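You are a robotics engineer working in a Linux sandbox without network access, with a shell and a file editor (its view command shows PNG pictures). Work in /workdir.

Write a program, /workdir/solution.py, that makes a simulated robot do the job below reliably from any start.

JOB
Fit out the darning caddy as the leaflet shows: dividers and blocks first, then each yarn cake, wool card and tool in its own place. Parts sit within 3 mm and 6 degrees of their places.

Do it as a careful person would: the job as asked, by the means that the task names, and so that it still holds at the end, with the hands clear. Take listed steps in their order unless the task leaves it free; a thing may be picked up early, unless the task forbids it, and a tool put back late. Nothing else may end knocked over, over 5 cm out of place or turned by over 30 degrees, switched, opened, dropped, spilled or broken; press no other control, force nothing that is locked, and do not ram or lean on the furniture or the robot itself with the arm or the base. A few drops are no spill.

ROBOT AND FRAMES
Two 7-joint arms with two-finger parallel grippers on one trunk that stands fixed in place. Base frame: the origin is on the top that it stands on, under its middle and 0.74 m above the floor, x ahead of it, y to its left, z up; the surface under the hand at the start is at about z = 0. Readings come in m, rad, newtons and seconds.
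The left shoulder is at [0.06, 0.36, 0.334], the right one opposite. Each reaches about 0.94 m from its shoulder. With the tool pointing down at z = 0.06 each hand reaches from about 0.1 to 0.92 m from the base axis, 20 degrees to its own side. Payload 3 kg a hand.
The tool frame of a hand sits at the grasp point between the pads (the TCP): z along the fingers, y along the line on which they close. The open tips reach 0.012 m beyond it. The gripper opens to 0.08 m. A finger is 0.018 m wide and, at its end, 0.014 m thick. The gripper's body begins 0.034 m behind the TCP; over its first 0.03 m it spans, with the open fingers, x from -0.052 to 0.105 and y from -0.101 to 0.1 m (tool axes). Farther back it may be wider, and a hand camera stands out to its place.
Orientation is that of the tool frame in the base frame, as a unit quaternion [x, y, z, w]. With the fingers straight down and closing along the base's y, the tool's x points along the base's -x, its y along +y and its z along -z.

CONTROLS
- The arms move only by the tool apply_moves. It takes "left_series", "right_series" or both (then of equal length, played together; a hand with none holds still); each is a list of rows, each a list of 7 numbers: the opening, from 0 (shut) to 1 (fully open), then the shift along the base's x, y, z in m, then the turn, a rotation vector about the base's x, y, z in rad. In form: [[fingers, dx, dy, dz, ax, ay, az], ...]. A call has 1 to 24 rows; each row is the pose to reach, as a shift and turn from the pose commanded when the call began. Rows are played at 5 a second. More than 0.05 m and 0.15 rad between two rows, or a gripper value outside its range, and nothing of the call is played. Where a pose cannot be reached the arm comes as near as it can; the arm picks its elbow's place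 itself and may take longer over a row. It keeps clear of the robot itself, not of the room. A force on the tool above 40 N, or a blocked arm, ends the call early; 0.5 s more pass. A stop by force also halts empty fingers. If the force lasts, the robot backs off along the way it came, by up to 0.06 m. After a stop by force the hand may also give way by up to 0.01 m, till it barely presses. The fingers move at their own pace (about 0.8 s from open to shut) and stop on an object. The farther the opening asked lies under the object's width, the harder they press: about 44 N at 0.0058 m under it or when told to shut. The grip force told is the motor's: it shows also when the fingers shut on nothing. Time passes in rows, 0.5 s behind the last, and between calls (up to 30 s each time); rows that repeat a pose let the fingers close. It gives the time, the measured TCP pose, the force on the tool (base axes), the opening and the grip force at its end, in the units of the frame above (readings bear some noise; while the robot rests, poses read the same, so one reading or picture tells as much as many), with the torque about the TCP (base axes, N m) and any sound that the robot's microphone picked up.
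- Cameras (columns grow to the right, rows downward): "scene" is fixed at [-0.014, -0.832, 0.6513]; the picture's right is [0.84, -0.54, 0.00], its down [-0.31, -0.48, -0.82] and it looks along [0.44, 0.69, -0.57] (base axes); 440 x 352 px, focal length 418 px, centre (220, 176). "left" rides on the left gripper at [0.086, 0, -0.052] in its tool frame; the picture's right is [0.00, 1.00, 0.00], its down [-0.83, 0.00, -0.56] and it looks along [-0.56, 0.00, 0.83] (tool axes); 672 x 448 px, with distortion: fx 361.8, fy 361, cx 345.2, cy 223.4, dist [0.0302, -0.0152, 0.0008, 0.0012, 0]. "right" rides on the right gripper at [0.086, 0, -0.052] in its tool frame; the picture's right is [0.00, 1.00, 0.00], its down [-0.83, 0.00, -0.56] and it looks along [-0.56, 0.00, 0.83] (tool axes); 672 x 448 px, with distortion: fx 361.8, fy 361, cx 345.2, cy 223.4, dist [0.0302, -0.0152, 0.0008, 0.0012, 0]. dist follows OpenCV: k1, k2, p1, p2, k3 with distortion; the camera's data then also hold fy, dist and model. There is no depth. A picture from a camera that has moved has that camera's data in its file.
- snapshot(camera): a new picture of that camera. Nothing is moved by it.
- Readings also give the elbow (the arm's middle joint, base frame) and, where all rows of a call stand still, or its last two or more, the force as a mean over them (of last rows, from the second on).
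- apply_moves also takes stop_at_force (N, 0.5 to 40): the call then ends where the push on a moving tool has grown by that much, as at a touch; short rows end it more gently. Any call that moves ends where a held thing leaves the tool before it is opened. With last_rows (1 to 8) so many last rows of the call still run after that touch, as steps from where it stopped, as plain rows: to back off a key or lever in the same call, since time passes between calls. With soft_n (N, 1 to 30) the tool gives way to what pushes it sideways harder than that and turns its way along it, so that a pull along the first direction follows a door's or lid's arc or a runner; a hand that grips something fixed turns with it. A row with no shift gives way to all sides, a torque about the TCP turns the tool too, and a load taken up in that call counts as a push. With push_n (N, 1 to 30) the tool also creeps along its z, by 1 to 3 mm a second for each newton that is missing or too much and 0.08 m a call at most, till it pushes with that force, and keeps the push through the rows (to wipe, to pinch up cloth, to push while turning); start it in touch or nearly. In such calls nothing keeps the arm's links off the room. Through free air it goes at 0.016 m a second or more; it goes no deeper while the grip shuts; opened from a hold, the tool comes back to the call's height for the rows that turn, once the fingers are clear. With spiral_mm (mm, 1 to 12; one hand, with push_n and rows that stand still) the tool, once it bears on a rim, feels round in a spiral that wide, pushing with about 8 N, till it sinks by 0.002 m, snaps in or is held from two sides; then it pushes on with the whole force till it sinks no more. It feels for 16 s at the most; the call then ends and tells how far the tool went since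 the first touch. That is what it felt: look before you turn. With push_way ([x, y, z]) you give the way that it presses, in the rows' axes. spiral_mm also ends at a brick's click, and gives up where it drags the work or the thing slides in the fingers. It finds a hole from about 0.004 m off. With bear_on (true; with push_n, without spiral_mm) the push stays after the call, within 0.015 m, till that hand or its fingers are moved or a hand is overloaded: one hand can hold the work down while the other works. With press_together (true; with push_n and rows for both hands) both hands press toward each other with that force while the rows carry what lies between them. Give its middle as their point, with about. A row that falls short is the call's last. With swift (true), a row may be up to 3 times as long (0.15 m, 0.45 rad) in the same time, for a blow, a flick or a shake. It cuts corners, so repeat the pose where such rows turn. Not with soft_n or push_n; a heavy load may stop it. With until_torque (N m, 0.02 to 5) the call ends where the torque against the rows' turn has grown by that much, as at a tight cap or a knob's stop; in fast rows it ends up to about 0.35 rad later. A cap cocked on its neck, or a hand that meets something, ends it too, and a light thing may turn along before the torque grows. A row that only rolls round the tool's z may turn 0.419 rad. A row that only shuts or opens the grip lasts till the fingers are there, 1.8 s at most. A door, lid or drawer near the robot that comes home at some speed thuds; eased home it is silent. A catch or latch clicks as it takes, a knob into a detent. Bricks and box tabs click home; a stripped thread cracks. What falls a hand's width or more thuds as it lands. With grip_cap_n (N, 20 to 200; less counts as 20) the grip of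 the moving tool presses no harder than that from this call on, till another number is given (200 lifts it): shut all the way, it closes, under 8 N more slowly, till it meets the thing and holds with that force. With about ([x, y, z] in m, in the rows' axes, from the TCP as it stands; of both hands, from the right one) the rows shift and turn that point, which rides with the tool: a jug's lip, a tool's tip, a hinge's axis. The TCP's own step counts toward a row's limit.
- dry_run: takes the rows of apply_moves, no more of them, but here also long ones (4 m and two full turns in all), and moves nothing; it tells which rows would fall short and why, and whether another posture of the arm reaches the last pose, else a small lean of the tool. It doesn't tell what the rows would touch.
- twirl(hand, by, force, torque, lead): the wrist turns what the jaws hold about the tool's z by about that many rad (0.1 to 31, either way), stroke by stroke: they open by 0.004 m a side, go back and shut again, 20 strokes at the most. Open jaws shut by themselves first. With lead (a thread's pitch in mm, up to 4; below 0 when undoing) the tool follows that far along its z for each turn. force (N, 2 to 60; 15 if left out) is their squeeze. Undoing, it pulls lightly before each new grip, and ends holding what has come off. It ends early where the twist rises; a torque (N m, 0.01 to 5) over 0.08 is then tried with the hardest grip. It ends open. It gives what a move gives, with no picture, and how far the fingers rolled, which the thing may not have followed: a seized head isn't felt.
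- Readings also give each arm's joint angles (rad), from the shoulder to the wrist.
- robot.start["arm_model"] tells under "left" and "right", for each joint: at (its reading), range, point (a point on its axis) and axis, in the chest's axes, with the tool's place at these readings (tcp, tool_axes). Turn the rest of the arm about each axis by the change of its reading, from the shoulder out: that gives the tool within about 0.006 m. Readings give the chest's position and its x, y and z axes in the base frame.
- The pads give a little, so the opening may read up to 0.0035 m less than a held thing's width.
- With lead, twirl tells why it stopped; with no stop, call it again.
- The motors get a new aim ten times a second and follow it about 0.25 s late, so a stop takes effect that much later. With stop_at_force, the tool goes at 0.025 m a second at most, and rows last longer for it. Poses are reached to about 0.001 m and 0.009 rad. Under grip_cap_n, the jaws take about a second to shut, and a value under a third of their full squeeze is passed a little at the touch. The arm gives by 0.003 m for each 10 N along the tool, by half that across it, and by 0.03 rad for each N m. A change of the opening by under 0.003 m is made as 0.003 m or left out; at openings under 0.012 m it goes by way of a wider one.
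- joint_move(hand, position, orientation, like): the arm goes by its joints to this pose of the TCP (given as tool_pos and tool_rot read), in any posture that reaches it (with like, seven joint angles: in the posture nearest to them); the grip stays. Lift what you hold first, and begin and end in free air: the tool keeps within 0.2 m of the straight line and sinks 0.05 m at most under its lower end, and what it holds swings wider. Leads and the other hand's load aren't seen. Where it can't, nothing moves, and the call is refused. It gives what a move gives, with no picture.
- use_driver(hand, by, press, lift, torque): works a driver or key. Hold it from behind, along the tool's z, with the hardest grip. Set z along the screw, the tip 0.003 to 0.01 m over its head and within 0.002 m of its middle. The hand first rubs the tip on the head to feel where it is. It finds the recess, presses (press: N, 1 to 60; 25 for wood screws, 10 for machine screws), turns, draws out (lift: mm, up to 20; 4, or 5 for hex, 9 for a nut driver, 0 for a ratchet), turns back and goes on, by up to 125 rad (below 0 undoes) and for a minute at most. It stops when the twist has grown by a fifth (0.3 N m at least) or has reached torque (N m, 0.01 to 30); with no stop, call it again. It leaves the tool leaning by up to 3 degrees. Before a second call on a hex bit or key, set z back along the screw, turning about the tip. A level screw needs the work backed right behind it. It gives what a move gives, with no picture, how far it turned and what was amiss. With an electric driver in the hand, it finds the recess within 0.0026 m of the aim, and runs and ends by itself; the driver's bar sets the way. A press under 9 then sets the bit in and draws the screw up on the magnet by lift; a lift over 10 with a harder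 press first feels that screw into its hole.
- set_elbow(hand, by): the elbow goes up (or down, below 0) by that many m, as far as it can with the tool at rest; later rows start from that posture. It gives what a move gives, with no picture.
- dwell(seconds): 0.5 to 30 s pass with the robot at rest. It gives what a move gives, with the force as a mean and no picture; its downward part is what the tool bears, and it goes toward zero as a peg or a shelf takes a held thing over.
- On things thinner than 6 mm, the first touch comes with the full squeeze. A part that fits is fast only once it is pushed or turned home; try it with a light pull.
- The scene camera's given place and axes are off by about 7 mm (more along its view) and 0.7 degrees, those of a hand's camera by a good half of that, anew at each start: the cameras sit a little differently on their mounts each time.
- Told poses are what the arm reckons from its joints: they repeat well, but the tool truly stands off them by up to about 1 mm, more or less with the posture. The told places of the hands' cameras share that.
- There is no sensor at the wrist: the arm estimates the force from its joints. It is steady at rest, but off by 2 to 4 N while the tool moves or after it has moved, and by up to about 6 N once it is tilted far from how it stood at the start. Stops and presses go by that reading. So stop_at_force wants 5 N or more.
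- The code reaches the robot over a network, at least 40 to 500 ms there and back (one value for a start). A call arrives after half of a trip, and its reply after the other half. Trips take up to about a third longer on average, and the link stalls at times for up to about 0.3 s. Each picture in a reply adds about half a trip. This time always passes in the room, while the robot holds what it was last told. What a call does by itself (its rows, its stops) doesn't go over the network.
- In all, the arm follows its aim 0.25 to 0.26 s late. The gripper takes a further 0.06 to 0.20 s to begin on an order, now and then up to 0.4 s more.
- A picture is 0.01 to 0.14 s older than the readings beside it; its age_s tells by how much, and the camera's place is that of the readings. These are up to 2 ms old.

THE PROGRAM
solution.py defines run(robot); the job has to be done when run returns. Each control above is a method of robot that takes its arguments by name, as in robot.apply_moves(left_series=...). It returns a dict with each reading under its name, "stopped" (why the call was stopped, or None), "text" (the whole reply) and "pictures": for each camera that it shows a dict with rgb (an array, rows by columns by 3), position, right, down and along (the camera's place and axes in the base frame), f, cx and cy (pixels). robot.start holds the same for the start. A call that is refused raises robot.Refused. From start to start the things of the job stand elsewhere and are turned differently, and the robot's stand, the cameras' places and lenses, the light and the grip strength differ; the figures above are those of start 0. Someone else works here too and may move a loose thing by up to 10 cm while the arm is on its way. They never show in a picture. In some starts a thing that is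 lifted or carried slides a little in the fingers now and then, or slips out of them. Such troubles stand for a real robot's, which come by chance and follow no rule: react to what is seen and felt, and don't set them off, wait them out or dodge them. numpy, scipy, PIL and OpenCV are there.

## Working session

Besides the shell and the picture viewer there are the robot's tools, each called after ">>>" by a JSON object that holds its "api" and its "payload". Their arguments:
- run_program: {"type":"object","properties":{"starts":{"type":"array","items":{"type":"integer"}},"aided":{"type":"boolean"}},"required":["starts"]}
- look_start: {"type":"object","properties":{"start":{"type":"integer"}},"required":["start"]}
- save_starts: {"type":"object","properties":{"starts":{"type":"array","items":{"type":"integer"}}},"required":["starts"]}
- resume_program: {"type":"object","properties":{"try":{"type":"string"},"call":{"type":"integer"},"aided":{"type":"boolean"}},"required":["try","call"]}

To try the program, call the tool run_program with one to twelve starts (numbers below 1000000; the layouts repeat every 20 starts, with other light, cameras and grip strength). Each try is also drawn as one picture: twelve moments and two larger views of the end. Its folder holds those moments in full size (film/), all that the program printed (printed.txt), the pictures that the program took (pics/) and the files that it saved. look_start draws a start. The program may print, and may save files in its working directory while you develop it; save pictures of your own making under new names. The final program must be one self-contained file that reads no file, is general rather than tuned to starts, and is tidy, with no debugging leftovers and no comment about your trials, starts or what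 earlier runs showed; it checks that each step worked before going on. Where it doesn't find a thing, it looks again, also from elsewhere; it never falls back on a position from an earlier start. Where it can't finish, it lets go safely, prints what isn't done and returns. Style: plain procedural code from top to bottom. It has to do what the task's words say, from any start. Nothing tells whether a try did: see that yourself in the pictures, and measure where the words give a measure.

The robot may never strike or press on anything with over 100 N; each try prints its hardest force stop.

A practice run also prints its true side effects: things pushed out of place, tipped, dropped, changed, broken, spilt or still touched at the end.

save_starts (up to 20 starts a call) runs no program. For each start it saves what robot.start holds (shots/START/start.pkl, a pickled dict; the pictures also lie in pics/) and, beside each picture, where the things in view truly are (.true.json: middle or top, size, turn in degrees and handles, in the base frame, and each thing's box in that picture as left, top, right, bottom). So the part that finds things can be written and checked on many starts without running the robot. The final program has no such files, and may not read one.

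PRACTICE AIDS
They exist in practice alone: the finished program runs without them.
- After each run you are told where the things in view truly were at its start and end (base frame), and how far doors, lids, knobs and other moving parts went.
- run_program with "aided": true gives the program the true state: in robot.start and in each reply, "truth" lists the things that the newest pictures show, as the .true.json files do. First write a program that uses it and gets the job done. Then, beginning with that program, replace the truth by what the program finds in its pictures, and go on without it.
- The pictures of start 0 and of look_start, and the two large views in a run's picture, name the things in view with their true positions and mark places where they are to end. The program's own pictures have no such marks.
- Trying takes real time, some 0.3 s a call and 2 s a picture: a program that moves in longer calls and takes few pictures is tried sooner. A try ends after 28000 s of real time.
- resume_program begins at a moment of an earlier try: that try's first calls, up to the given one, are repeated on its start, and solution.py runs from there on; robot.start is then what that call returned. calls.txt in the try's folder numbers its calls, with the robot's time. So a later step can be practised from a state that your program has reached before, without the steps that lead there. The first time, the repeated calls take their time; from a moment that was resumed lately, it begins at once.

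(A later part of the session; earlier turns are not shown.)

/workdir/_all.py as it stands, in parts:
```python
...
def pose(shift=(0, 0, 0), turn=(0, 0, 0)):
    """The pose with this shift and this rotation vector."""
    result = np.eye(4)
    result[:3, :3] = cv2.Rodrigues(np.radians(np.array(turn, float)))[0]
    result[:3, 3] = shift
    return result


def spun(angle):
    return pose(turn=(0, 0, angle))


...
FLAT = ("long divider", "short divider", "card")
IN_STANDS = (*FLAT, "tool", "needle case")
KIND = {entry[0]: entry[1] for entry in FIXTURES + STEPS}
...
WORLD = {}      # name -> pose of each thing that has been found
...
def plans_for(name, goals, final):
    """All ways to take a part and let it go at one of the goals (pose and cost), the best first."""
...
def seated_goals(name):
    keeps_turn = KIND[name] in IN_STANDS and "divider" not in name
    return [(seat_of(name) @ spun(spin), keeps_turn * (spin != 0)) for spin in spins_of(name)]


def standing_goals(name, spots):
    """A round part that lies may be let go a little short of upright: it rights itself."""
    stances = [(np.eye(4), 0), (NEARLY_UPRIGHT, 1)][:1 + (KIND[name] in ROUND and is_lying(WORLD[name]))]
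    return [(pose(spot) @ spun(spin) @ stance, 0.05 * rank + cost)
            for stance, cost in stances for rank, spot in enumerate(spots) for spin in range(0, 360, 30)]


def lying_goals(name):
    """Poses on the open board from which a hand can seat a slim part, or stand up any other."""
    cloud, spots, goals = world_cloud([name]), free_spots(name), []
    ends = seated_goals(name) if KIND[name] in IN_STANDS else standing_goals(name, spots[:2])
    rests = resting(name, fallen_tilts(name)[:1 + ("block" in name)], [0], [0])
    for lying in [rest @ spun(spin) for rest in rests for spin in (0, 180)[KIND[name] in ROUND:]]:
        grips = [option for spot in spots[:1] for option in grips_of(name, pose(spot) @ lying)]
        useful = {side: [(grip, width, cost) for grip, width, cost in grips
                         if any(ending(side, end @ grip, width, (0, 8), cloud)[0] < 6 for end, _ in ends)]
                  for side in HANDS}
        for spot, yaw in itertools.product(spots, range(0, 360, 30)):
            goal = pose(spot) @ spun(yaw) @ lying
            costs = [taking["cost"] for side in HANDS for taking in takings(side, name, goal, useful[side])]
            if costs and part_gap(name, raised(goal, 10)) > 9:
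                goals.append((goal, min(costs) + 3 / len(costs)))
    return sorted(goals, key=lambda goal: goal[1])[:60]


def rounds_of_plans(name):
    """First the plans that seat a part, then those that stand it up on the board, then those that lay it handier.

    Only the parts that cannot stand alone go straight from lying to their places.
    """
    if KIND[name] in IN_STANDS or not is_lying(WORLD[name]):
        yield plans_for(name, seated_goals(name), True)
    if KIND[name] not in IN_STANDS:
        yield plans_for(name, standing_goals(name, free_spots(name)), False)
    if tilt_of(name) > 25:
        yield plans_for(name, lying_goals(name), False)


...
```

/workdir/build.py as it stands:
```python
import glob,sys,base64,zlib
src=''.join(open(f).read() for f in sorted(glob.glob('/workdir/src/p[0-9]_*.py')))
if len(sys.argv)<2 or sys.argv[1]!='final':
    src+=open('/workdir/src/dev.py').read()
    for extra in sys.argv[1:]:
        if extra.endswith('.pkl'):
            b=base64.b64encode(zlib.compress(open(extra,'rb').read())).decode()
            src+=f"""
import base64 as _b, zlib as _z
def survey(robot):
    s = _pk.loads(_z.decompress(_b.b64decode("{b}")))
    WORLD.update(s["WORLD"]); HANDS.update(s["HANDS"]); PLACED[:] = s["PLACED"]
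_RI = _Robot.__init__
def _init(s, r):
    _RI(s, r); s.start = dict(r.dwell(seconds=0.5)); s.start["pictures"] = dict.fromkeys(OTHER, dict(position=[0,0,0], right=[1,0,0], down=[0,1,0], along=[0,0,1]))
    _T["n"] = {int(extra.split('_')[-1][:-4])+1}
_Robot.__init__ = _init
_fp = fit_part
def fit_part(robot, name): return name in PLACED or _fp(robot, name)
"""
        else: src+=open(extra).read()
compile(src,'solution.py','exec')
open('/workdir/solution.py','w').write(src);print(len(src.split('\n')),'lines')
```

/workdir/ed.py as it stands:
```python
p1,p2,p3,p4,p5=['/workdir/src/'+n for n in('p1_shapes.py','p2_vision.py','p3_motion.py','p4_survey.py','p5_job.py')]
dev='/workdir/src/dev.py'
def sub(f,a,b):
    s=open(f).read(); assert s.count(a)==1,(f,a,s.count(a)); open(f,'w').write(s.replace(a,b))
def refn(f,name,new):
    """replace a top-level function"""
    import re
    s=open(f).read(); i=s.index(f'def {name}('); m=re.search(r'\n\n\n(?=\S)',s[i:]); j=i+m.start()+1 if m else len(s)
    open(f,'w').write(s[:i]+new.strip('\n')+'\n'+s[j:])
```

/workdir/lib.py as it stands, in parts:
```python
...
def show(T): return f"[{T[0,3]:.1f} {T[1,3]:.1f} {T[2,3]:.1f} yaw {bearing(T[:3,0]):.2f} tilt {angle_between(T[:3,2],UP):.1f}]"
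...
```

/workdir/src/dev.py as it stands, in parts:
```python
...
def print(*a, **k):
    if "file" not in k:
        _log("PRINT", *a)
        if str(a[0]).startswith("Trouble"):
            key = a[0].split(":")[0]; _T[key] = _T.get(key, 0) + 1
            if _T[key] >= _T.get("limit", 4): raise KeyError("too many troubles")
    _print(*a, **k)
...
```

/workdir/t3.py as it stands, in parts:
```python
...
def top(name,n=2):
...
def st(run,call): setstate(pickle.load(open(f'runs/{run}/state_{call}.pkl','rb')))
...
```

```bash
cd /workdir; awk -F'[][]' '{split($2,a," "); if (a[1]>=268 && a[1]<=373) print}' runs/023_start21/trace.txt | cut -c1-250 | head -50
```

```text
[268 709s] PLAN left short divider [219.3 148.0 10.4 yaw -60.3 tilt 85.5] right cost 2.4 open 49.0 rel 39.0 drop 0 final True grip [0.0, 15.4, 43.2] pitch 55 take [503.0, 76.0, 29.0, -91.0, -0.0, -31.0] leave [447.0, 57.0, 61.0, -12.0, -0.0, 55.0]
[272 720s]   still left short divider True [221.1 147.7 11.7 yaw -59.7 tilt 89.7] v58 s=0.84
[272 720s] PRINT Trouble with the left short divider: there is no room for the fingers round the left short divider.
[300 778s]   find left short divider True [294.0 263.1 13.2 yaw 90.2 tilt 3.4] 0.50 v 59 8
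[300 778s]   find left short divider True [219.4 147.8 12.2 yaw -60.2 tilt 90.9] 0.92 v 59 8
[315 839s]   find left short divider True [219.3 148.1 11.3 yaw -60.3 tilt 90.2] 0.97 v 67 3
[315 839s] NOTE left short divider True [198.0, 136.0, 11.0] tilt 90 truth d=[0.0, 0.0, -0.0] tilt 90
[316 839s]   reply dry_run left hand would fall short: row 4, 5, 6, 7, 8, 9, 10, 11, 12 (row 4: the arm would meet the robot's body; short by 0.009 m and 0.07 rad; no clear posture reaches the last pose from here; it does with the tool turned by [0.1
[320 878s] PLAN left short divider [219.3 148.1 11.3 yaw -60.3 tilt 90.2] right cost 4.3 open 49.0 rel 39.0 drop 0 final True grip [-0.0, 15.5, 42.0] pitch 60 take [503.0, 76.0, 27.0, -91.0, -0.0, -30.0] leave [447.0, 57.0, 59.0, -12.0, -0.0, 60.0]
[324 889s]   still left short divider True [221.1 147.7 11.9 yaw -59.8 tilt 89.5] v70 s=0.85
[327 896s]   reply apply_moves stopped in row 7 (right hand): the force on the tool changed by as much as was asked; the commanded pose now lies on the row's line, as far along as the tool got
[329 899s]   took op 25.0
[329 899s]   rim 30
[334 909s]   reply dry_run left hand would fall short: row 20, 21, 22, 23, 24 (row 20: the arm would meet the other arm; short by 0.013 m and 1.588 rad; another posture of the arm reaches the last pose)
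[335 909s]   reply dry_run left hand would fall short: row 19, 20, 21, 22, 23, 24 (row 19: the arm would meet the other arm; short by 0.01 m and 1.1 rad; no clear posture reaches the last pose from here; it does with the tool turned by [-0.209, 0.122
[336 909s]   reply dry_run left hand would fall short: row 20, 21, 22, 23, 24 (row 20: the arm would meet the other arm; short by 0.01 m and 1.169 rad; another posture of the arm reaches the last pose)
[337 909s]   reply dry_run left hand would fall short: row 21 (row 21: the arm would meet the other arm; short by 0.033 m and 4.032 rad; another posture of the arm reaches the last pose)
[338 909s]   reply dry_run left hand would fall short: row 21, 22, 23, 24 (row 21: the arm would meet the other arm; short by 0.01 m and 1.204 rad; another posture of the arm reaches the last pose)
[339 909s]   reply dry_run left hand would fall short: row 23, 24 (row 23: the arm would meet the other arm; short by 0.014 m and 1.728 rad; another posture of the arm reaches the last pose)
[343 924s]   watcher [466.0, 91.0, 241.0] [-71.0, -0.0, -25.0]
[345 924s]   grasp v72 s=0.82 moved [1.1, 2.1, 0.3] [0.4, -0.5, -0.3]
[345 924s]   meas v72 s=0.82 dx=-0.47 dy=[2.11, 1.36] z=[51.5, 52.8] tilt=0.7 F=[0.5, 0.9, 1.3] lag=[0.1, 0.1, 0.1] op=25.0 cad=[306.3, -30.7, 9.8],-0.00 gr=[-0.8, 13.7, 41.5]
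[350 932s]   meas v74 s=0.81 dx=-0.39 dy=[0.8, 0.02] z=[33.5, 32.5] tilt=0.4 F=[0.5, 0.1, -0.1] lag=[0.3, 0.6, 0.1] op=25.0 cad=[306.0, -30.5, 9.6],0.03 gr=[-0.6, 13.7, 41.9]
[354 938s]   meas v76 s=0.80 dx=0.15 dy=[-0.74, -0.4] z=[32.4, 33.0] tilt=0.3 F=[0.7, 1.0, 0.6] lag=[0.3, -0.1, -0.1] op=25.0 cad=[305.9, -30.5, 9.5],0.00 gr=[-0.5, 13.7, 42.0]
[358 943s]   meas v78 s=0.82 dx=-0.19 dy=[0.2, 0.19] z=[33.0, 33.0] tilt=0.2 F=[0.3, 1.0, 0.8] lag=[0.0, 0.0, 0.1] op=25.0 cad=[306.0, -30.5, 9.8],0.02 gr=[-0.5, 13.5, 42.1]
[362 948s]   meas v80 s=0.80 dx=0.10 dy=[0.01, -0.01] z=[27.2, 27.3] tilt=0.3 F=[0.7, 0.5, 1.1] lag=[0.3, -0.1, 0.1] op=25.0 cad=[306.1, -30.6, 9.8],0.01 gr=[-0.6, 13.6, 41.8]
[363 953s]   sunk True 0 -0.2 F [1.1, 1.3, 1.8]
[369 960s]   meas v82 s=0.71 dx=0.33 dy=[0.36, 0.47] z=[-0.8, 0.1] tilt=0.5 F=[0.6, 0.0, 1.2] lag=[0.1, 0.1, -0.4] op=38.9 cad=[306.0, -30.7, 9.8],0.03
[369 960s] DONE left short divider cpu 321
[369 960s] PART right short divider
[373 971s] PLAN right short divider [251.8 258.1 13.2 yaw 90.2 tilt 0.4] right cost 1.8 open 28.0 rel 18.0 drop 0 final True grip [-17.0, 0.0, 32.0] pitch 0 take [631.0, 72.0, 45.0, -27.0, 0.0, 0.0] leave [398.0, 49.0, 50.0, 86.0, 0.0, 0.0]
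```

```bash
cd /workdir; python3 - <<'E'
from ed import *
sub(p1,'''IN_STANDS = (*FLAT, "tool", "needle case")''','''PEGS = ("tool", "needle case")
IN_STANDS = (*FLAT, *PEGS)''')
sub(p5,'''    """Poses on the open board from which a hand can seat a slim part, or stand up any other."""''','''    """Poses on the open board from which a hand can seat a tool, or stand up any other part."""''')
sub(p5,'''    ends = seated_goals(name) if KIND[name] in IN_STANDS else standing_goals(name, spots[:2])''','''    ends = seated_goals(name) if KIND[name] in PEGS else standing_goals(name, spots[:2])''')
sub(p5,'''    Only the parts that cannot stand alone go straight from lying to their places.''','''    Only the parts that hardly stand alone go straight from lying to their places.''')
sub(p5,'''    if KIND[name] not in IN_STANDS:
        yield plans_for(name, standing_goals''','''    if KIND[name] not in PEGS:
        yield plans_for(name, standing_goals''')
E
cat > t8.py <<'E'
from t3 import *
st('023_start21',428); n='right short divider'
WORLD[n]=pose((298.1,133.1,11))@spun(125.8)@pose(turn=(90,0,0)) if WORLD[n][2,1]>0 else pose((298.1,133.1,11))@spun(125.8)@pose(turn=(-90,0,0))
def chain(name,n=1):
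    for _ in range(4):
        p=top(name,n)
        if not p or p['final']: return
        WORLD[name]=p['goal']
chain(n)
st('022_start40',231); chain('left short divider')
st('022_start36',180); chain('right short divider')
st('022_start35',876); chain('blue card')
st('022_start21',816); n='pink card'; print(show(WORLD[n])); chain(n)
E
python3 t8.py | cut -c1-200
```

```text
right short divider [298.1 133.1 11.0 yaw 125.80 tilt 90.0] round 0 0 2.5
right short divider [298.1 133.1 11.0 yaw 125.80 tilt 90.0] round 1 0 9.7
right short divider [298.1 133.1 11.0 yaw 125.80 tilt 90.0] round 2 230 41.6
   left 4.2 30 54.0 44.0 0 [26. 15. 15.] 90 [307. -40.  26.  31.   0.  20.] [388.  -4.  26. -11.   0.  20.] [447.0 301.6 11.0 yaw 120.00 tilt 90.0]
right short divider [447.0 301.6 11.0 yaw 120.00 tilt 90.0] round 0 0 1.4
right short divider [447.0 301.6 11.0 yaw 120.00 tilt 90.0] round 1 9 8.3
   left 2.3 25 49.0 39.0 0 [-0. 15. 42.] 60 [ 425.   -5.   26. -100.   -0.  -30.] [368. -11.  51.  86.  -0.  60.] [408.7 284.1 9.0 yaw -60.00 tilt 0.0]
right short divider [408.7 284.1 9.0 yaw -60.00 tilt 0.0] round 0 54 1.0
   left 1.1 4 28.0 18.0 0 [17.  0. 32.] 0 [369. -14.  41.  -1.   0.   0.] [479. -61.  50. -74.   0.   0.] [306.2 -60.9 17.8 yaw -179.97 tilt 0.1]
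left short divider [305.9 170.8 24.7 yaw 98.68 tilt 57.2] round 0 0 2.5
left short divider [305.9 170.8 24.7 yaw 98.68 tilt 57.2] round 1 0 7.1
left short divider [305.9 170.8 24.7 yaw 98.68 tilt 57.2] round 2 54 44.2
   right 5.2 30 54.0 44.0 0 [-26.  15.  15.] 90 [566.  63.  45. -16. -33.  17.] [535.  52.  26.  53.  -0.  20.] [356.6 63.9 11.0 yaw 150.00 tilt 90.0]
left short divider [356.6 63.9 11.0 yaw 150.00 tilt 90.0] round 0 1 3.2
   right 6.7 25 49.0 39.0 8 [ 0. 15. 42.] 65 [559.  55.  26. 140.   0. -25.] [438.  48.  59.  -3.   0.  65.] [353.1 -49.2 16.7 yaw -0.03 tilt 0.2]
right short divider [324.2 211.3 17.2 yaw -113.91 tilt 85.1] round 0 1 4.1
   right 7.0 25 49.0 39.0 8 [ 0. 15. 43.] 55 [ 628.   69.   36. -140.    8.  -30.] [470.  51.  57.  -6.  -1.  55.] [355.4 -9.3 14.0 yaw -0.01 tilt 0.5]
blue card [455.9 -224.1 39.2 yaw -90.12 tilt 116.9] round 0 0 2.2
blue card [455.9 -224.1 39.2 yaw -90.12 tilt 116.9] round 1 0 8.0
blue card [455.9 -224.1 39.2 yaw -90.12 tilt 116.9] round 2 148 68.0
   left 4.5 44 68.0 58.0 0 [ 0. 12.  6.] 90 [700. -57.  48. -79.  -0.  27.] [466. -22.  25.   7.  -0.  -0.] [489.7 191.8 12.3 yaw 30.00 tilt 90.0]
blue card [489.7 191.8 12.3 yaw 30.00 tilt 90.0] round 0 23 2.9
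   left 3.6 44 68.0 58.0 0 [ 0. 14. 54.] 45 [505. -25.  26.  10.  -0.  45.] [402. -55.  95. 101.  -0. -45.] [303.4 29.1 40.7 yaw 90.37 tilt 0.3]Traceback (most recent call last):
  File "/workdir/t8.py", line 13, in <module>
    st('022_start21',816); n='pink card'; print(show(WORLD[n])); chain(n)
                                                     ~~~~~^^^
KeyError: 'pink card'
```

```bash
cd /workdir; python3 build.py && python3 -c "import ast;ast.parse(open('solution.py').read())"
```

```text
1994 lines
```

>>> {"api": "run_program", "payload": {"starts": [63,74,59,15,16,18,24,27]}}

```text
start 63: the program ran to its end; ended at 1596 s after 845 calls; force stops 0; side effects: none; picture: runs/024_start63/film.png
truly, at the start (base frame, m): long divider middle [0.378, 0.36, 0.039], turned -90.0 degrees; short divider middle [0.34, 0.36, 0.038], turned -90.0 degrees; short divider middle [0.302, 0.36, 0.038], turned -90.0 degrees; yarn cake middle [0.555, 0.321, 0.033], turned 91.0 degrees; yarn cake middle [0.551, 0.444, 0.033], turned 167.0 degrees; yarn cake middle [0.473, 0.22, 0.033], turned 91.0 degrees; slotted block middle [0.511, 0.102, 0.031], turned 164.0 degrees; drilled block middle [0.489, 0.012, 0.031], turned 21.0 degrees; small darning mushroom middle [0.642, -0.204, 0.017], turned 68.0 degrees; darning wool card middle [0.473, -0.251, 0.044], turned -90.0 degrees; darning wool card middle [0.473, -0.119, 0.044], turned -90.0 degrees; darning wool card middle [0.473, -0.185, 0.044], turned -90.0 degrees; short loom pick middle [0.345, -0.236, 0.058], turned -90.0 degrees; short crochet hook middle [0.345, -0.104, 0.058], turned -90.0 degrees; latch hook middle [0.345, -0.192, 0.058], turned -90.0 degrees; needle case middle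 [0.345, -0.148, 0.05], turned -90.0 degrees
truly, at the end (base frame, m): long divider middle [0.355, 0.07, 0.043], turned -90.0 degrees; short divider middle [0.355, 0.04, 0.042], turned -180.0 degrees; short divider middle [0.356, 0.1, 0.042], turned -180.0 degrees; yarn cake middle [0.388, 0.131, 0.041], turned 2.0 degrees; yarn cake middle [0.388, 0.07, 0.041], turned -171.0 degrees; yarn cake middle [0.386, 0.01, 0.041], turned 113.0 degrees; slotted block middle [0.323, 0.13, 0.039], turned -90.0 degrees; drilled block middle [0.323, 0.009, 0.039], turned -90.0 degrees; small darning mushroom middle [0.323, 0.07, 0.059], turned -51.0 degrees; darning wool card middle [0.343, 0.13, 0.072], turned -89.0 degrees; darning wool card middle [0.324, 0.129, 0.072], turned -90.0 degrees; darning wool card middle [0.303, 0.129, 0.072], turned -90.0 degrees; short loom pick middle [0.338, -0.004, 0.08], turned -91.0 degrees; short crochet hook middle [0.31, 0.022, 0.08], turned -90.0 degrees; latch hook middle [0.309, -0.004, 0.08], turned -90.0 degrees; needle case middle [0.338, 0.022, 0.072], turned -90.0 degrees
Trouble with the mushroom: the mushroom slipped out of the fingers.
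Trouble with the pink card: the pink card is not where it was.
All parts are in their places.

start 74: the program ran to its end; ended at 1451 s after 778 calls; force stops 0; side effects: none; picture: runs/024_start74/film.png
truly, at the start (base frame, m): long divider middle [0.328, 0.31, 0.039], turned -90.0 degrees; short divider middle [0.29, 0.31, 0.038], turned -90.0 degrees; short divider middle [0.252, 0.31, 0.038], turned -90.0 degrees; yarn cake middle [0.56, 0.344, 0.024], turned -93.0 degrees; yarn cake middle [0.417, 0.415, 0.033], turned -54.0 degrees; yarn cake middle [0.445, 0.212, 0.033], turned 158.0 degrees; slotted block middle [0.467, 0.088, 0.031], turned 25.0 degrees; drilled block middle [0.436, -0.005, 0.031], turned 12.0 degrees; small darning mushroom middle [0.365, -0.454, 0.044], turned -50.0 degrees; darning wool card middle [0.424, -0.301, 0.044], turned -90.0 degrees; darning wool card middle [0.424, -0.169, 0.044], turned -90.0 degrees; darning wool card middle [0.424, -0.235, 0.044], turned -90.0 degrees; short loom pick middle [0.295, -0.286, 0.058], turned -90.0 degrees; short crochet hook middle [0.295, -0.154, 0.058], turned -90.0 degrees; latch hook middle [0.295, -0.242, 0.058], turned -90.0 degrees; needle case middle [0.295, -0.198, 0.05], turned -90.0 degrees
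truly, at the end (base frame, m): long divider middle [0.306, 0.019, 0.043], turned -90.0 degrees; short divider middle [0.306, 0.05, 0.042], turned 180.0 degrees; short divider middle [0.306, -0.01, 0.042], turned -180.0 degrees; yarn cake middle [0.337, 0.079, 0.041], turned -177.0 degrees; yarn cake middle [0.337, 0.02, 0.041], turned 172.0 degrees; yarn cake middle [0.336, -0.039, 0.041], turned -172.0 degrees; slotted block middle [0.274, 0.08, 0.039], turned 90.0 degrees; drilled block middle [0.273, -0.041, 0.039], turned -90.0 degrees; small darning mushroom middle [0.275, 0.02, 0.059], turned 101.0 degrees; darning wool card middle [0.256, 0.081, 0.072], turned -91.0 degrees; darning wool card middle [0.275, 0.08, 0.072], turned -90.0 degrees; darning wool card middle [0.295, 0.081, 0.072], turned -90.0 degrees; short loom pick middle [0.287, -0.053, 0.08], turned -90.0 degrees; short crochet hook middle [0.259, -0.028, 0.08], turned -90.0 degrees; latch hook middle [0.259, -0.054, 0.08], turned -90.0 degrees; needle case middle [0.287, -0.028, 0.072], turned -90.0 degrees
All parts are in their places.

start 59: the program ran to its end; ended at 1434 s after 798 calls; force stops 0; side effects: none; picture: runs/024_start59/film.png
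truly, at the start (base frame, m): long divider middle [0.328, 0.26, 0.039], turned -90.0 degrees; short divider middle [0.29, 0.26, 0.038], turned -90.0 degrees; short divider middle [0.252, 0.26, 0.038], turned -90.0 degrees; yarn cake middle [0.416, 0.309, 0.033], turned 119.0 degrees; yarn cake middle [0.455, 0.41, 0.033], turned 119.0 degrees; yarn cake middle [0.449, 0.116, 0.033], turned 135.0 degrees; slotted block middle [0.438, 0.028, 0.031], turned -70.0 degrees; drilled block middle [0.476, -0.136, 0.031], turned -88.0 degrees; small darning mushroom middle [0.385, -0.479, 0.051], turned 36.0 degrees; darning wool card middle [0.423, -0.351, 0.044], turned -90.0 degrees; darning wool card middle [0.423, -0.219, 0.044], turned -90.0 degrees; darning wool card middle [0.423, -0.285, 0.044], turned -90.0 degrees; short loom pick middle [0.295, -0.336, 0.058], turned -90.0 degrees; short crochet hook middle [0.295, -0.204, 0.058], turned -90.0 degrees; latch hook middle [0.295, -0.292, 0.058], turned -90.0 degrees; needle case middle [0.295, -0.248, 0.05], turned -90.0 degrees
truly, at the end (base frame, m): long divider middle [0.305, -0.03, 0.043], turned -90.0 degrees; short divider middle [0.305, -0.06, 0.042], turned 0.0 degrees; short divider middle [0.305, 0.0, 0.042], turned 180.0 degrees; yarn cake middle [0.338, 0.031, 0.041], turned 29.0 degrees; yarn cake middle [0.337, -0.03, 0.041], turned -16.0 degrees; yarn cake middle [0.336, -0.09, 0.041], turned 180.0 degrees; slotted block middle [0.273, 0.031, 0.039], turned -90.0 degrees; drilled block middle [0.272, -0.091, 0.039], turned -90.0 degrees; small darning mushroom middle [0.272, -0.03, 0.059], turned -158.0 degrees; darning wool card middle [0.253, 0.031, 0.072], turned -90.0 degrees; darning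 wool card middle [0.272, 0.03, 0.072], turned -90.0 degrees; darning wool card middle [0.291, 0.031, 0.072], turned -90.0 degrees; short loom pick middle [0.286, -0.104, 0.08], turned -90.0 degrees; short crochet hook middle [0.258, -0.078, 0.08], turned -90.0 degrees; latch hook middle [0.259, -0.104, 0.08], turned -90.0 degrees; needle case middle [0.287, -0.078, 0.072], turned -90.0 degrees
All parts are in their places.

start 15: the program ran to its end; ended at 1384 s after 724 calls; force stops 0; side effects: none; picture: runs/024_start15/film.png
truly, at the start (base frame, m): long divider middle [0.378, 0.26, 0.039], turned -90.0 degrees; short divider middle [0.34, 0.26, 0.038], turned -90.0 degrees; short divider middle [0.302, 0.26, 0.038], turned -90.0 degrees; yarn cake middle [0.545, 0.353, 0.033], turned -23.0 degrees; yarn cake middle [0.479, 0.235, 0.033], turned -23.0 degrees; yarn cake middle [0.446, 0.123, 0.033], turned -161.0 degrees; slotted block middle [0.506, -0.004, 0.031], turned 81.0 degrees; drilled block middle [0.5, -0.08, 0.031], turned -90.0 degrees; small darning mushroom middle [0.48, -0.434, 0.051], turned -154.0 degrees; darning wool card middle [0.473, -0.351, 0.044], turned -90.0 degrees; darning wool card middle [0.473, -0.219, 0.044], turned -90.0 degrees; darning wool card middle [0.473, -0.285, 0.044], turned -90.0 degrees; short loom pick middle [0.345, -0.336, 0.058], turned -90.0 degrees; short crochet hook middle [0.345, -0.204, 0.058], turned -90.0 degrees; latch hook middle [0.345, -0.292, 0.058], turned -90.0 degrees; needle case middle [0.345, -0.248, 0.05], turned -90.0 degrees
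truly, at the end (base frame, m): long divider middle [0.355, -0.03, 0.043], turned -90.0 degrees; short divider middle [0.355, -0.06, 0.042], turned 0.0 degrees; short divider middle [0.355, 0.0, 0.042], turned 180.0 degrees; yarn cake middle [0.387, 0.029, 0.041], turned -121.0 degrees; yarn cake middle [0.386, -0.031, 0.041], turned -137.0 degrees; yarn cake middle [0.387, -0.089, 0.041], turned -123.0 degrees; slotted block middle [0.323, 0.03, 0.039], turned 90.0 degrees; drilled block middle [0.324, -0.09, 0.039], turned -90.0 degrees; small darning mushroom middle [0.323, -0.03, 0.059], turned -13.0 degrees; darning wool card middle [0.305, 0.03, 0.072], turned -89.0 degrees; darning wool card middle [0.324, 0.03, 0.072], turned -90.0 degrees; darning wool card middle [0.342, 0.03, 0.072], turned -90.0 degrees; short loom pick middle [0.338, -0.103, 0.08], turned -90.0 degrees; short crochet hook middle [0.31, -0.076, 0.08], turned -90.0 degrees; latch hook middle [0.31, -0.102, 0.08], turned -90.0 degrees; needle case middle [0.338, -0.077, 0.072], turned -90.0 degrees
All parts are in their places.

start 16: the program ran to its end; ended at 1348 s after 635 calls; force stops 0; side effects: none; picture: runs/024_start16/film.png
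truly, at the start (base frame, m): long divider middle [0.378, 0.31, 0.039], turned -90.0 degrees; short divider middle [0.34, 0.31, 0.038], turned -90.0 degrees; short divider middle [0.302, 0.31, 0.038], turned -90.0 degrees; yarn cake middle [0.559, 0.323, 0.033], turned 81.0 degrees; yarn cake middle [0.506, 0.41, 0.033], turned -132.0 degrees; yarn cake middle [0.421, 0.166, 0.033], turned 116.0 degrees; slotted block middle [0.502, 0.228, 0.031], turned 170.0 degrees; drilled block middle [0.508, -0.082, 0.031], turned 26.0 degrees; small darning mushroom middle [0.384, -0.426, 0.051], turned 1.0 degrees; darning wool card middle [0.474, -0.301, 0.044], turned -90.0 degrees; darning wool card middle [0.474, -0.169, 0.044], turned -90.0 degrees; darning wool card middle [0.474, -0.235, 0.044], turned -90.0 degrees; short loom pick middle [0.345, -0.286, 0.058], turned -90.0 degrees; short crochet hook middle [0.345, -0.154, 0.058], turned -90.0 degrees; latch hook middle [0.345, -0.242, 0.058], turned -90.0 degrees; needle case middle [0.345, -0.198, 0.05], turned -90.0 degrees
truly, at the end (base frame, m): long divider middle [0.355, 0.02, 0.043], turned -90.0 degrees; short divider middle [0.355, -0.01, 0.042], turned 180.0 degrees; short divider middle [0.355, 0.05, 0.042], turned 180.0 degrees; yarn cake middle [0.387, 0.08, 0.041], turned -17.0 degrees; yarn cake middle [0.387, 0.019, 0.041], turned 101.0 degrees; yarn cake middle [0.386, -0.04, 0.041], turned 154.0 degrees; slotted block middle [0.323, 0.08, 0.039], turned 90.0 degrees; drilled block middle [0.324, -0.04, 0.039], turned -90.0 degrees; small darning mushroom middle [0.323, 0.02, 0.059], turned 173.0 degrees; darning wool card middle [0.305, 0.081, 0.072], turned -90.0 degrees; darning wool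 card middle [0.324, 0.081, 0.072], turned -90.0 degrees; darning wool card middle [0.343, 0.081, 0.072], turned -90.0 degrees; short loom pick middle [0.338, -0.053, 0.08], turned -90.0 degrees; short crochet hook middle [0.31, -0.027, 0.08], turned -89.0 degrees; latch hook middle [0.31, -0.053, 0.08], turned -92.0 degrees; needle case middle [0.337, -0.027, 0.072], turned -90.0 degrees
All parts are in their places.

start 18: the program ran to its end; ended at 1451 s after 757 calls; force stops 0; side effects: none; picture: runs/024_start18/film.png
truly, at the start (base frame, m): long divider middle [0.378, 0.21, 0.039], turned -90.0 degrees; short divider middle [0.34, 0.21, 0.038], turned -90.0 degrees; short divider middle [0.302, 0.21, 0.038], turned -90.0 degrees; yarn cake middle [0.521, 0.243, 0.033], turned 129.0 degrees; yarn cake middle [0.454, 0.36, 0.033], turned -91.0 degrees; yarn cake middle [0.5, 0.112, 0.033], turned -173.0 degrees; slotted block middle [0.535, 0.011, 0.031], turned 180.0 degrees; drilled block middle [0.504, -0.16, 0.031], turned -178.0 degrees; small darning mushroom middle [0.442, -0.523, 0.051], turned -135.0 degrees; darning wool card middle [0.473, -0.401, 0.044], turned -90.0 degrees; darning wool card middle [0.473, -0.269, 0.044], turned -90.0 degrees; darning wool card middle [0.473, -0.335, 0.044], turned -90.0 degrees; short loom pick middle [0.345, -0.386, 0.058], turned -90.0 degrees; short crochet hook middle [0.345, -0.254, 0.058], turned -90.0 degrees; latch hook middle [0.345, -0.342, 0.058], turned -90.0 degrees; needle case middle [0.345, -0.298, 0.05], turned -90.0 degrees
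truly, at the end (base frame, m): long divider middle [0.355, -0.08, 0.043], turned -90.0 degrees; short divider middle [0.356, -0.11, 0.042], turned 0.0 degrees; short divider middle [0.355, -0.05, 0.042], turned 180.0 degrees; yarn cake middle [0.387, -0.02, 0.041], turned 47.0 degrees; yarn cake middle [0.387, -0.08, 0.041], turned 163.0 degrees; yarn cake middle [0.387, -0.14, 0.041], turned -118.0 degrees; slotted block middle [0.323, -0.02, 0.039], turned 90.0 degrees; drilled block middle [0.323, -0.14, 0.039], turned -91.0 degrees; small darning mushroom middle [0.323, -0.08, 0.059], turned -142.0 degrees; darning wool card middle [0.343, -0.02, 0.072], turned -90.0 degrees; darning wool card middle [0.324, -0.02, 0.072], turned -90.0 degrees; darning wool card middle [0.305, -0.02, 0.072], turned -90.0 degrees; short loom pick middle [0.337, -0.153, 0.08], turned -90.0 degrees; short crochet hook middle [0.309, -0.127, 0.08], turned -90.0 degrees; latch hook middle [0.309, -0.152, 0.08], turned -90.0 degrees; needle case middle [0.337, -0.128, 0.072], turned -90.0 degrees
Trouble with the drilled block: the drilled block slipped out of the fingers.
Trouble with the mushroom: the mushroom slipped out of the fingers.
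All parts are in their places.

start 24: the program ran to its end; ended at 1387 s after 738 calls; force stops 0; side effects: none; picture: runs/024_start24/film.png
truly, at the start (base frame, m): long divider middle [0.378, 0.31, 0.039], turned -90.0 degrees; short divider middle [0.34, 0.31, 0.038], turned -90.0 degrees; short divider middle [0.302, 0.31, 0.038], turned -90.0 degrees; yarn cake middle [0.509, 0.271, 0.033], turned -16.0 degrees; yarn cake middle [0.418, 0.454, 0.033], turned -9.0 degrees; yarn cake middle [0.492, -0.087, 0.033], turned -153.0 degrees; slotted block middle [0.5, 0.07, 0.031], turned -90.0 degrees; drilled block middle [0.471, -0.008, 0.031], turned -179.0 degrees; small darning mushroom middle [0.345, -0.412, 0.051], turned 167.0 degrees; darning wool card middle [0.474, -0.301, 0.044], turned -90.0 degrees; darning wool card middle [0.474, -0.169, 0.044], turned -90.0 degrees; darning wool card middle [0.474, -0.235, 0.044], turned -90.0 degrees; short loom pick middle [0.345, -0.286, 0.058], turned -90.0 degrees; short crochet hook middle [0.345, -0.154, 0.058], turned -90.0 degrees; latch hook middle [0.345, -0.242, 0.058], turned -90.0 degrees; needle case middle [0.345, -0.198, 0.05], turned -90.0 degrees
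truly, at the end (base frame, m): long divider middle [0.355, 0.02, 0.043], turned -90.0 degrees; short divider middle [0.354, -0.009, 0.042], turned -180.0 degrees; short divider middle [0.355, 0.05, 0.042], turned 0.0 degrees; yarn cake middle [0.387, 0.079, 0.041], turned -99.0 degrees; yarn cake middle [0.386, 0.02, 0.041], turned 36.0 degrees; yarn cake middle [0.387, -0.039, 0.041], turned -86.0 degrees; slotted block middle [0.323, 0.08, 0.039], turned -90.0 degrees; drilled block middle [0.323, -0.039, 0.039], turned -89.0 degrees; small darning mushroom middle [0.324, 0.02, 0.059], turned -29.0 degrees; darning wool card middle [0.305, 0.08, 0.072], turned -90.0 degrees; darning wool card middle [0.321, 0.08, 0.072], turned -90.0 degrees; darning wool card middle [0.34, 0.08, 0.072], turned -90.0 degrees; short loom pick middle [0.336, -0.052, 0.08], turned -90.0 degrees; short crochet hook middle [0.308, -0.026, 0.08], turned -90.0 degrees; latch hook middle [0.309, -0.052, 0.08], turned -89.0 degrees; needle case middle [0.336, -0.026, 0.072], turned -98.0 degrees
Trouble with the left short divider: the left short divider is not where it was.
All parts are in their places.

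start 27: the program ran to its end; ended at 1478 s after 844 calls; force stops 0; side effects: none; picture: runs/024_start27/film.png
truly, at the start (base frame, m): long divider middle [0.328, 0.26, 0.039], turned -90.0 degrees; short divider middle [0.29, 0.26, 0.038], turned -90.0 degrees; short divider middle [0.252, 0.26, 0.038], turned -90.0 degrees; yarn cake middle [0.497, 0.379, 0.033], turned -63.0 degrees; yarn cake middle [0.455, 0.295, 0.033], turned 159.0 degrees; yarn cake middle [0.453, 0.161, 0.033], turned -121.0 degrees; slotted block middle [0.471, 0.084, 0.031], turned -83.0 degrees; drilled block middle [0.433, -0.065, 0.031], turned 89.0 degrees; small darning mushroom middle [0.504, -0.388, 0.051], turned -19.0 degrees; darning wool card middle [0.423, -0.351, 0.044], turned -90.0 degrees; darning wool card middle [0.423, -0.219, 0.044], turned -90.0 degrees; darning wool card middle [0.423, -0.285, 0.044], turned -90.0 degrees; short loom pick middle [0.295, -0.336, 0.058], turned -90.0 degrees; short crochet hook middle [0.295, -0.204, 0.058], turned -90.0 degrees; latch hook middle [0.295, -0.292, 0.058], turned -90.0 degrees; needle case middle [0.295, -0.248, 0.05], turned -90.0 degrees
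truly, at the end (base frame, m): long divider middle [0.305, -0.03, 0.043], turned -90.0 degrees; short divider middle [0.306, -0.06, 0.042], turned 0.0 degrees; short divider middle [0.305, 0.0, 0.042], turned 180.0 degrees; yarn cake middle [0.337, 0.03, 0.041], turned -161.0 degrees; yarn cake middle [0.336, -0.03, 0.041], turned 46.0 degrees; yarn cake middle [0.336, -0.089, 0.041], turned -84.0 degrees; slotted block middle [0.273, 0.03, 0.039], turned -90.0 degrees; drilled block middle [0.272, -0.091, 0.039], turned -90.0 degrees; small darning mushroom middle [0.274, -0.031, 0.059], turned 117.0 degrees; darning wool card middle [0.255, 0.03, 0.072], turned -89.0 degrees; darning wool card middle [0.275, 0.03, 0.072], turned -90.0 degrees; darning wool card middle [0.292, 0.031, 0.072], turned -89.0 degrees; short loom pick middle [0.286, -0.104, 0.08], turned -90.0 degrees; short crochet hook middle [0.258, -0.078, 0.08], turned -90.0 degrees; latch hook middle [0.258, -0.104, 0.08], turned -90.0 degrees; needle case middle [0.286, -0.078, 0.072], turned -90.0 degrees
Trouble with the slotted block: the left hand was stopped: stopped in row 6 (left hand): the held thing left the tool; the commanded pose is now the measured one.
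Trouble with the slotted block: the slotted block slipped out of the fingers.
Trouble with the drilled block: the right hand was stopped: stopped in row 6 (right hand): the held thing left the tool; the commanded pose is now the measured one.
Trouble with the drilled block: the drilled block slipped out of the fingers.
All parts are in their places.
```

View /workdir/runs/024_start63/film.png

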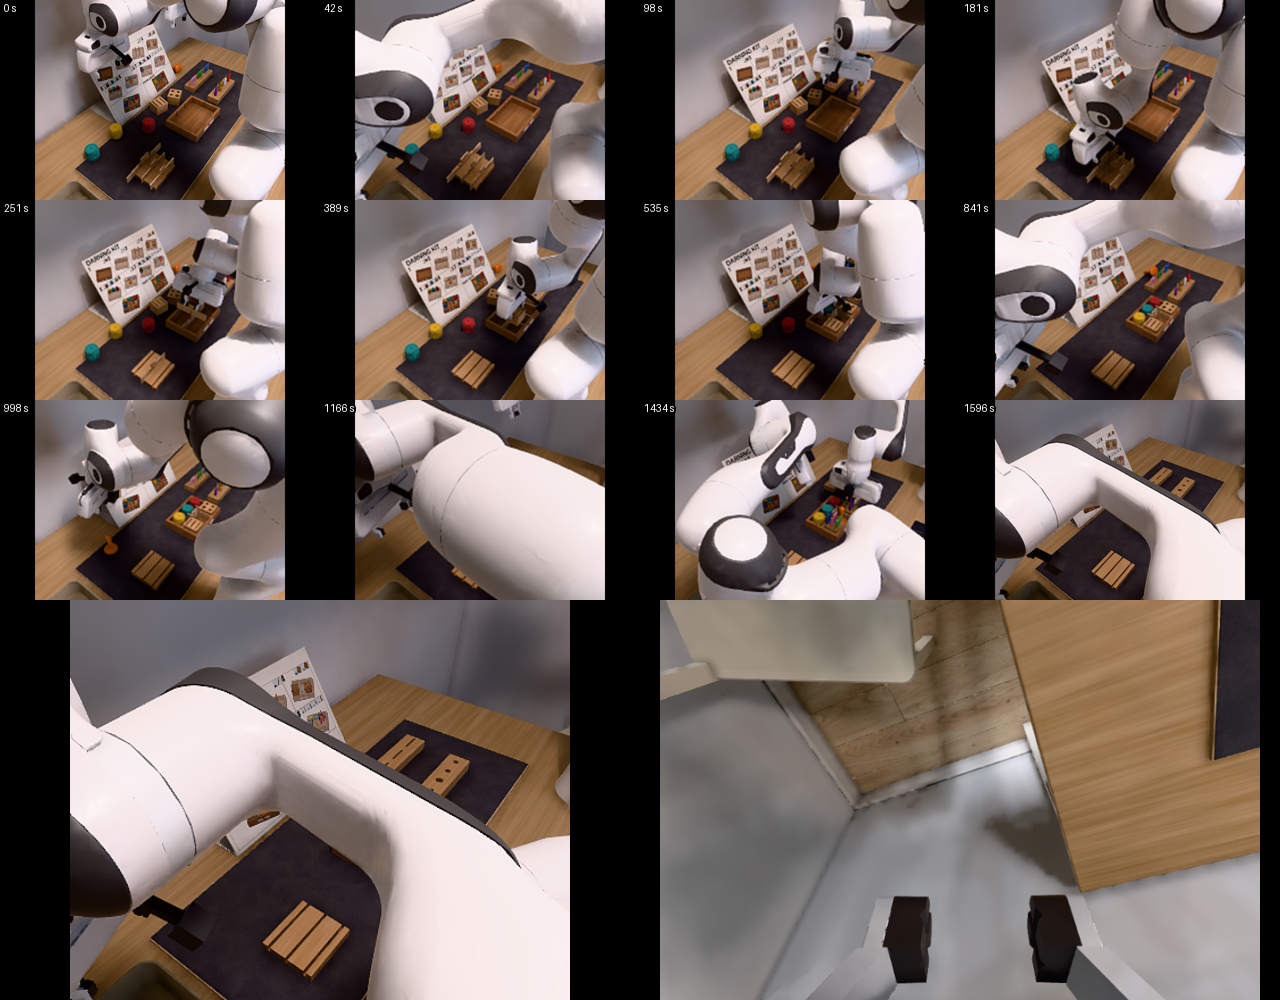

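```bash
cd /workdir; python3 tr.py 024_start{63,74,59,15,16,18,24,27} | cut -c1-420; ls runs/024_start63 runs/024_start63/film | head -40 | tr '\n' ' '
```

```text
== 024_start63
108 left short divider | L c3.0 p30 54/1.0 33/0.8 33/0.7 33/0.7 33/0.2 28/0.4 0/0.8
156 right short divider | L c2.5 p20 G[-0.2,-1.4,-5.9][-0.9,0.1,0.0]s0.84 45/2.2 33/0.9 33/0.5 27/0.8 0/0.5
380 mushroom | L c4.7 p135 tilt103.6 REGRASP 
   [392 heard: thud | stopped in row 9 (left hand): the held thing left the tool; the commanded pose is now the measured one]
   
   !392 the mushroom slipped out of the fingers.
   <mushroom True [505.2 -186.5 61.1 yaw 170.8 tilt 123.7] 0.81> <mushroom True [504.4 -186.7 62.7 yaw 162.9 tilt 122.7] 0.82> 432 806s NOTE confirm True [539.0, -195.0, 40.0] tilt 123  432 806s NOTE mushroom True [539.0, -195.0, 40.0] tilt 123  L c2.7 p125 tilt122.7 REGRASP <mushroom True [469.2 360.0 38.3 yaw 132.5 tilt 103.3] 0.80> 466 901s NOTE confirm True [490.0, 325.0, 29.0] tilt 103  L c2.3 p65 tilt103.3 REGR
571 pink card | R c4.3 d12 STILL?0.01 
   !576 the pink card is not where it was.
   <pink card True [478.7 -120.7 13.1 yaw -90.2 tilt 2.1] 0.69> 605 1172s NOTE pink card True [480.0, -120.0, 44.0] tilt 2  L c4.7 d12 45/1.7 23/0.9 23/0.4 17/0.2 0/0.8
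728 crochet hook | R c0.3 48/2.0 29/3.9 29/1.2 29/1.6 29/0.4 23/2.5 -0/3.2
776 loom pick | R c1.4 p10 G[-4.2,-1.2,-1.8][-0.1,0.5,0.2]s0.57 48/1.6 28/0.2 23/1.3 -0/0.7
806 needle case | R c1.2 49/1.7 29/1.2 29/0.3 23/1.2 -2/1.0 
   !845 All parts are in their places.
   845 1595s END cpu 502 MB 289
== 024_start74
125 left short divider | R c2.6 53/2.6 33/0.8 33/0.9 33/0.6 33/0.3 27/0.8 0/0.2
249 drilled block | R c1.0 G[-0.0,-1.4,-7.7][0.3,-0.0,-0.1]s0.87 63/1.6 52/0.6 46/0.6 0/0.6
324 red cake | L c1.0 G[-0.8,0.4,-0.6][5.0,3.0,0.1]s0.61 46/1.0 29/0.8 20/1.2 -1/1.9
364 yellow cake | L c2.6 p75 tilt87.2 REGRASP G[0.0,0.4,0.4][0.0,0.4,0.0]s0.21 <yellow cake True [468.8 344.8 8.9 yaw 5.0 tilt 0.0] 0.92> 399 763s NOTE confirm True [469.0, 345.0, 33.0] tilt 0  L c1.0 47/0.9 28/0.2 22/0.2 -0/0.3
433 mushroom | R c0.6 tilt23.3 40/1.8 24/0.8 20/0.9 1/0.5
470 green card | R c0.4 44/1.3 23/0.8 23/0.6 22/0.7 23/0.6 17/0.8 -2/3.9
594 latch hook | L c1.2 48/0.5 29/0.6 29/0.5 29/0.7 29/0.6 24/0.5 2/0.1
727 needle case | L c1.6 45/0.3 29/0.6 29/0.7 29/0.1 22/0.6 -1/0.7 
   !778 All parts are in their places.
   778 1451s END cpu 338 MB 309
== 024_start59
57 long divider | R c1.7 52/1.2 33/0.7 32/0.7 33/0.8 33/1.3 27/1.0 -0/0.7
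460 pink card | R c0.1 REGRASP <pink card True [449.9 -105.1 12.6 yaw -90.1 tilt 90.0] 0.45> 490 857s NOTE confirm True [419.0, -105.0, 13.0] tilt 90  L c4.1 p95 tilt90.0 REGRASP <pink card True [423.0 372.5 12.3 yaw 29.9 tilt 90.0] 0.68> 524 945s NOTE confirm True [438.0, 346.0, 12.0] tilt 90  L c2.8 p40 tilt90.0 42/1.1 24/0.3 17/0.7 -1/2.5
694 loom pick | R c2.3 p30 47/1.9 27/0.8 29/0.9 28/0.6 29/0.4 23/0.4 -1/0.3
743 needle case | L c2.0 48/3.2 28/1.4 29/0.6 30/0.6 28/0.5 23/0.6 -1/0.6 
   !798 All parts are in their places.
   798 1434s END cpu 388 MB 282
== 024_start15
   find mushroom False   v 0 6
350 yellow cake | L c0.9 50/1.1 29/0.4 25/0.9 W 24/0.1 W 25/0.4 33/0.4 28/0.9 23/0.9 -0/0.6
681 needle case | L c2.0 47/1.5 29/0.4 23/0.6 -0/0.3 
   !724 All parts are in their places.
   724 1384s END cpu 357 MB 326
== 024_start16
348 mushroom | R c1.0 p10 G[1.8,-2.4,-11.6][0.5,-0.3,-0.2]s0.60 32/1.6 25/0.4 18/0.2 1/0.4
425 pink card | R c4.1 d12 G[0.7,-1.2,-4.5][-0.0,0.3,0.2]s0.60 37/1.3 24/0.5 17/0.4 -0/1.0
600 needle case | R c1.6 48/1.0 28/0.4 24/0.4 -0/1.6 
   !635 All parts are in their places.
   635 1348s END cpu 281 MB 278
== 024_start18
218 drilled block | R c1.5 
   [231 stopped in row 4 (right hand): the held thing left the tool; the commanded pose is now the measured one]
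   
   !231 the drilled block slipped out of the fingers.
   <drilled block True [503.0 -160.8 9.0 yaw -88.7 tilt 0.0] 0.95> 260 487s NOTE drilled block True [503.0, -161.0, 31.0] tilt 0  R c1.6 70/1.0 52/0.5 46/0.3 0/0.5
404 mushroom | R c0.2 
   [416 stopped in row 5 (right hand): the held thing left the tool; the commanded pose is now the measured one]
   
   !416 the mushroom slipped out of the fingers.
   <mushroom True [439.1 -523.2 9.0 yaw -46.1 tilt 0.0] 0.79> 444 870s NOTE mushroom True [439.0, -523.0, 51.0] tilt 0  R c0.2 44/0.8 25/0.3 19/0.4 2/0.5
480 green card | R c0.1 44/1.8 23/0.7 23/1.0 23/0.9 23/0.3 18/0.3 -0/1.8
706 needle case | L c2.4 46/1.7 30/0.7 28/0.6 29/0.4 23/0.3 -1/0.5 
   !757 All parts are in their places.
   757 1451s END cpu 316 MB 281
== 024_start24
   find basket True [368.2 633.8 0.0 yaw -0.1 tilt 0.0] 0.33 v 0 6
57 long divider | L c1.9 G[0.2,0.3,-11.1][-0.0,-0.2,-0.1]s0.82 41/2.0 32/0.3 27/0.3 0/0.5
91 left short divider | R c2.6 STILL?0.39 
   !98 the left short divider is not where it was.
   <left short divider True [302.4 310.2 13.1 yaw 90.0 tilt 0.3] 0.90> 128 263s NOTE left short divider True [302.0, 310.0, 38.0] tilt 0  R c2.9 54/1.4 33/1.1 33/0.5 27/0.5 -0/0.6
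167 right short divider | R c2.0 52/1.6 33/1.1 33/1.0 33/0.7 33/0.7 28/1.1 0/0.5
639 loom pick | R c1.6 p20 47/0.6 30/0.8 28/0.5 29/0.6 29/0.7 23/0.5 1/0.3
687 needle case | L c1.6 47/1.3 29/0.5 29/0.8 29/0.3 24/0.3 -1/0.2 
   !738 All parts are in their places.
   738 1387s END cpu 307 MB 283
== 024_start27
179 slotted block | L c0.8 
   [190 stopped in row 6 (left hand): the held thing left the tool; the commanded pose is now the measured one]
   
   !190 the held thing left the tool; the commanded pose is now the measured one.
   
   !191 the slotted block slipped out of the fingers.
   <slotted block True [471.0 84.0 9.1 yaw 7.4 tilt 0.1] 0.94> 219 398s NOTE slotted block True [471.0, 84.0, 31.0] tilt 0  R c1.3 70/2.1 50/0.5 45/0.5 0/0.3
255 drilled block | R c1.7 
   [266 stopped in row 6 (right hand): the held thing left the tool; the commanded pose is now the measured one]
   
   !266 the held thing left the tool; the commanded pose is now the measured one.
   
   !267 the drilled block slipped out of the fingers.
   <drilled block True [432.2 -63.3 9.3 yaw 179.0 tilt 0.0] 0.94> 297 536s NOTE drilled block True [432.0, -63.0, 31.0] tilt 0  R c4.6 p40 d4 71/2.1 52/0.2 46/0.6 1/1.2
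567 pink card | R c3.9 d12 43/1.4 23/0.8 23/0.8 23/0.6 24/0.1 17/0.1 -1/3.8
703 crochet hook | L c1.4 49/1.8 29/0.5 29/0.8 29/0.6 29/1.3 23/0.6 1/0.7
752 loom pick | R c2.3 p30 48/3.0 30/1.9 30/0.6 29/0.8 29/0.6 23/0.5 0/0.5
801 needle case | L c1.9 47/2.0 29/0.3 23/0.5 -1/0.1 
   !844 All parts are in their places.
   844 1478s END cpu 307 MB 281
runs/024_start63: calls.txt film film.png pics printed.txt solution.py state_108.pkl state_156.pkl state_196.pkl state_236.pkl state_279.pkl state_310.pkl state_346.pkl state_380.pkl state_432.pkl state_466.pkl state_497.pkl state_532.pkl state_571.pkl state_605.pkl state_648.pkl state_690.pkl state_70.pkl state_728.pkl state_776.pkl state_806.pkl trace.txt views.pkl  runs/024_start63/film: 00_0s.png 01_42s.png 02_98s.png 03_181s.png 04_251s.png 05_389s.png 06_535s.png 07_841s.png 08_998s.png 
```

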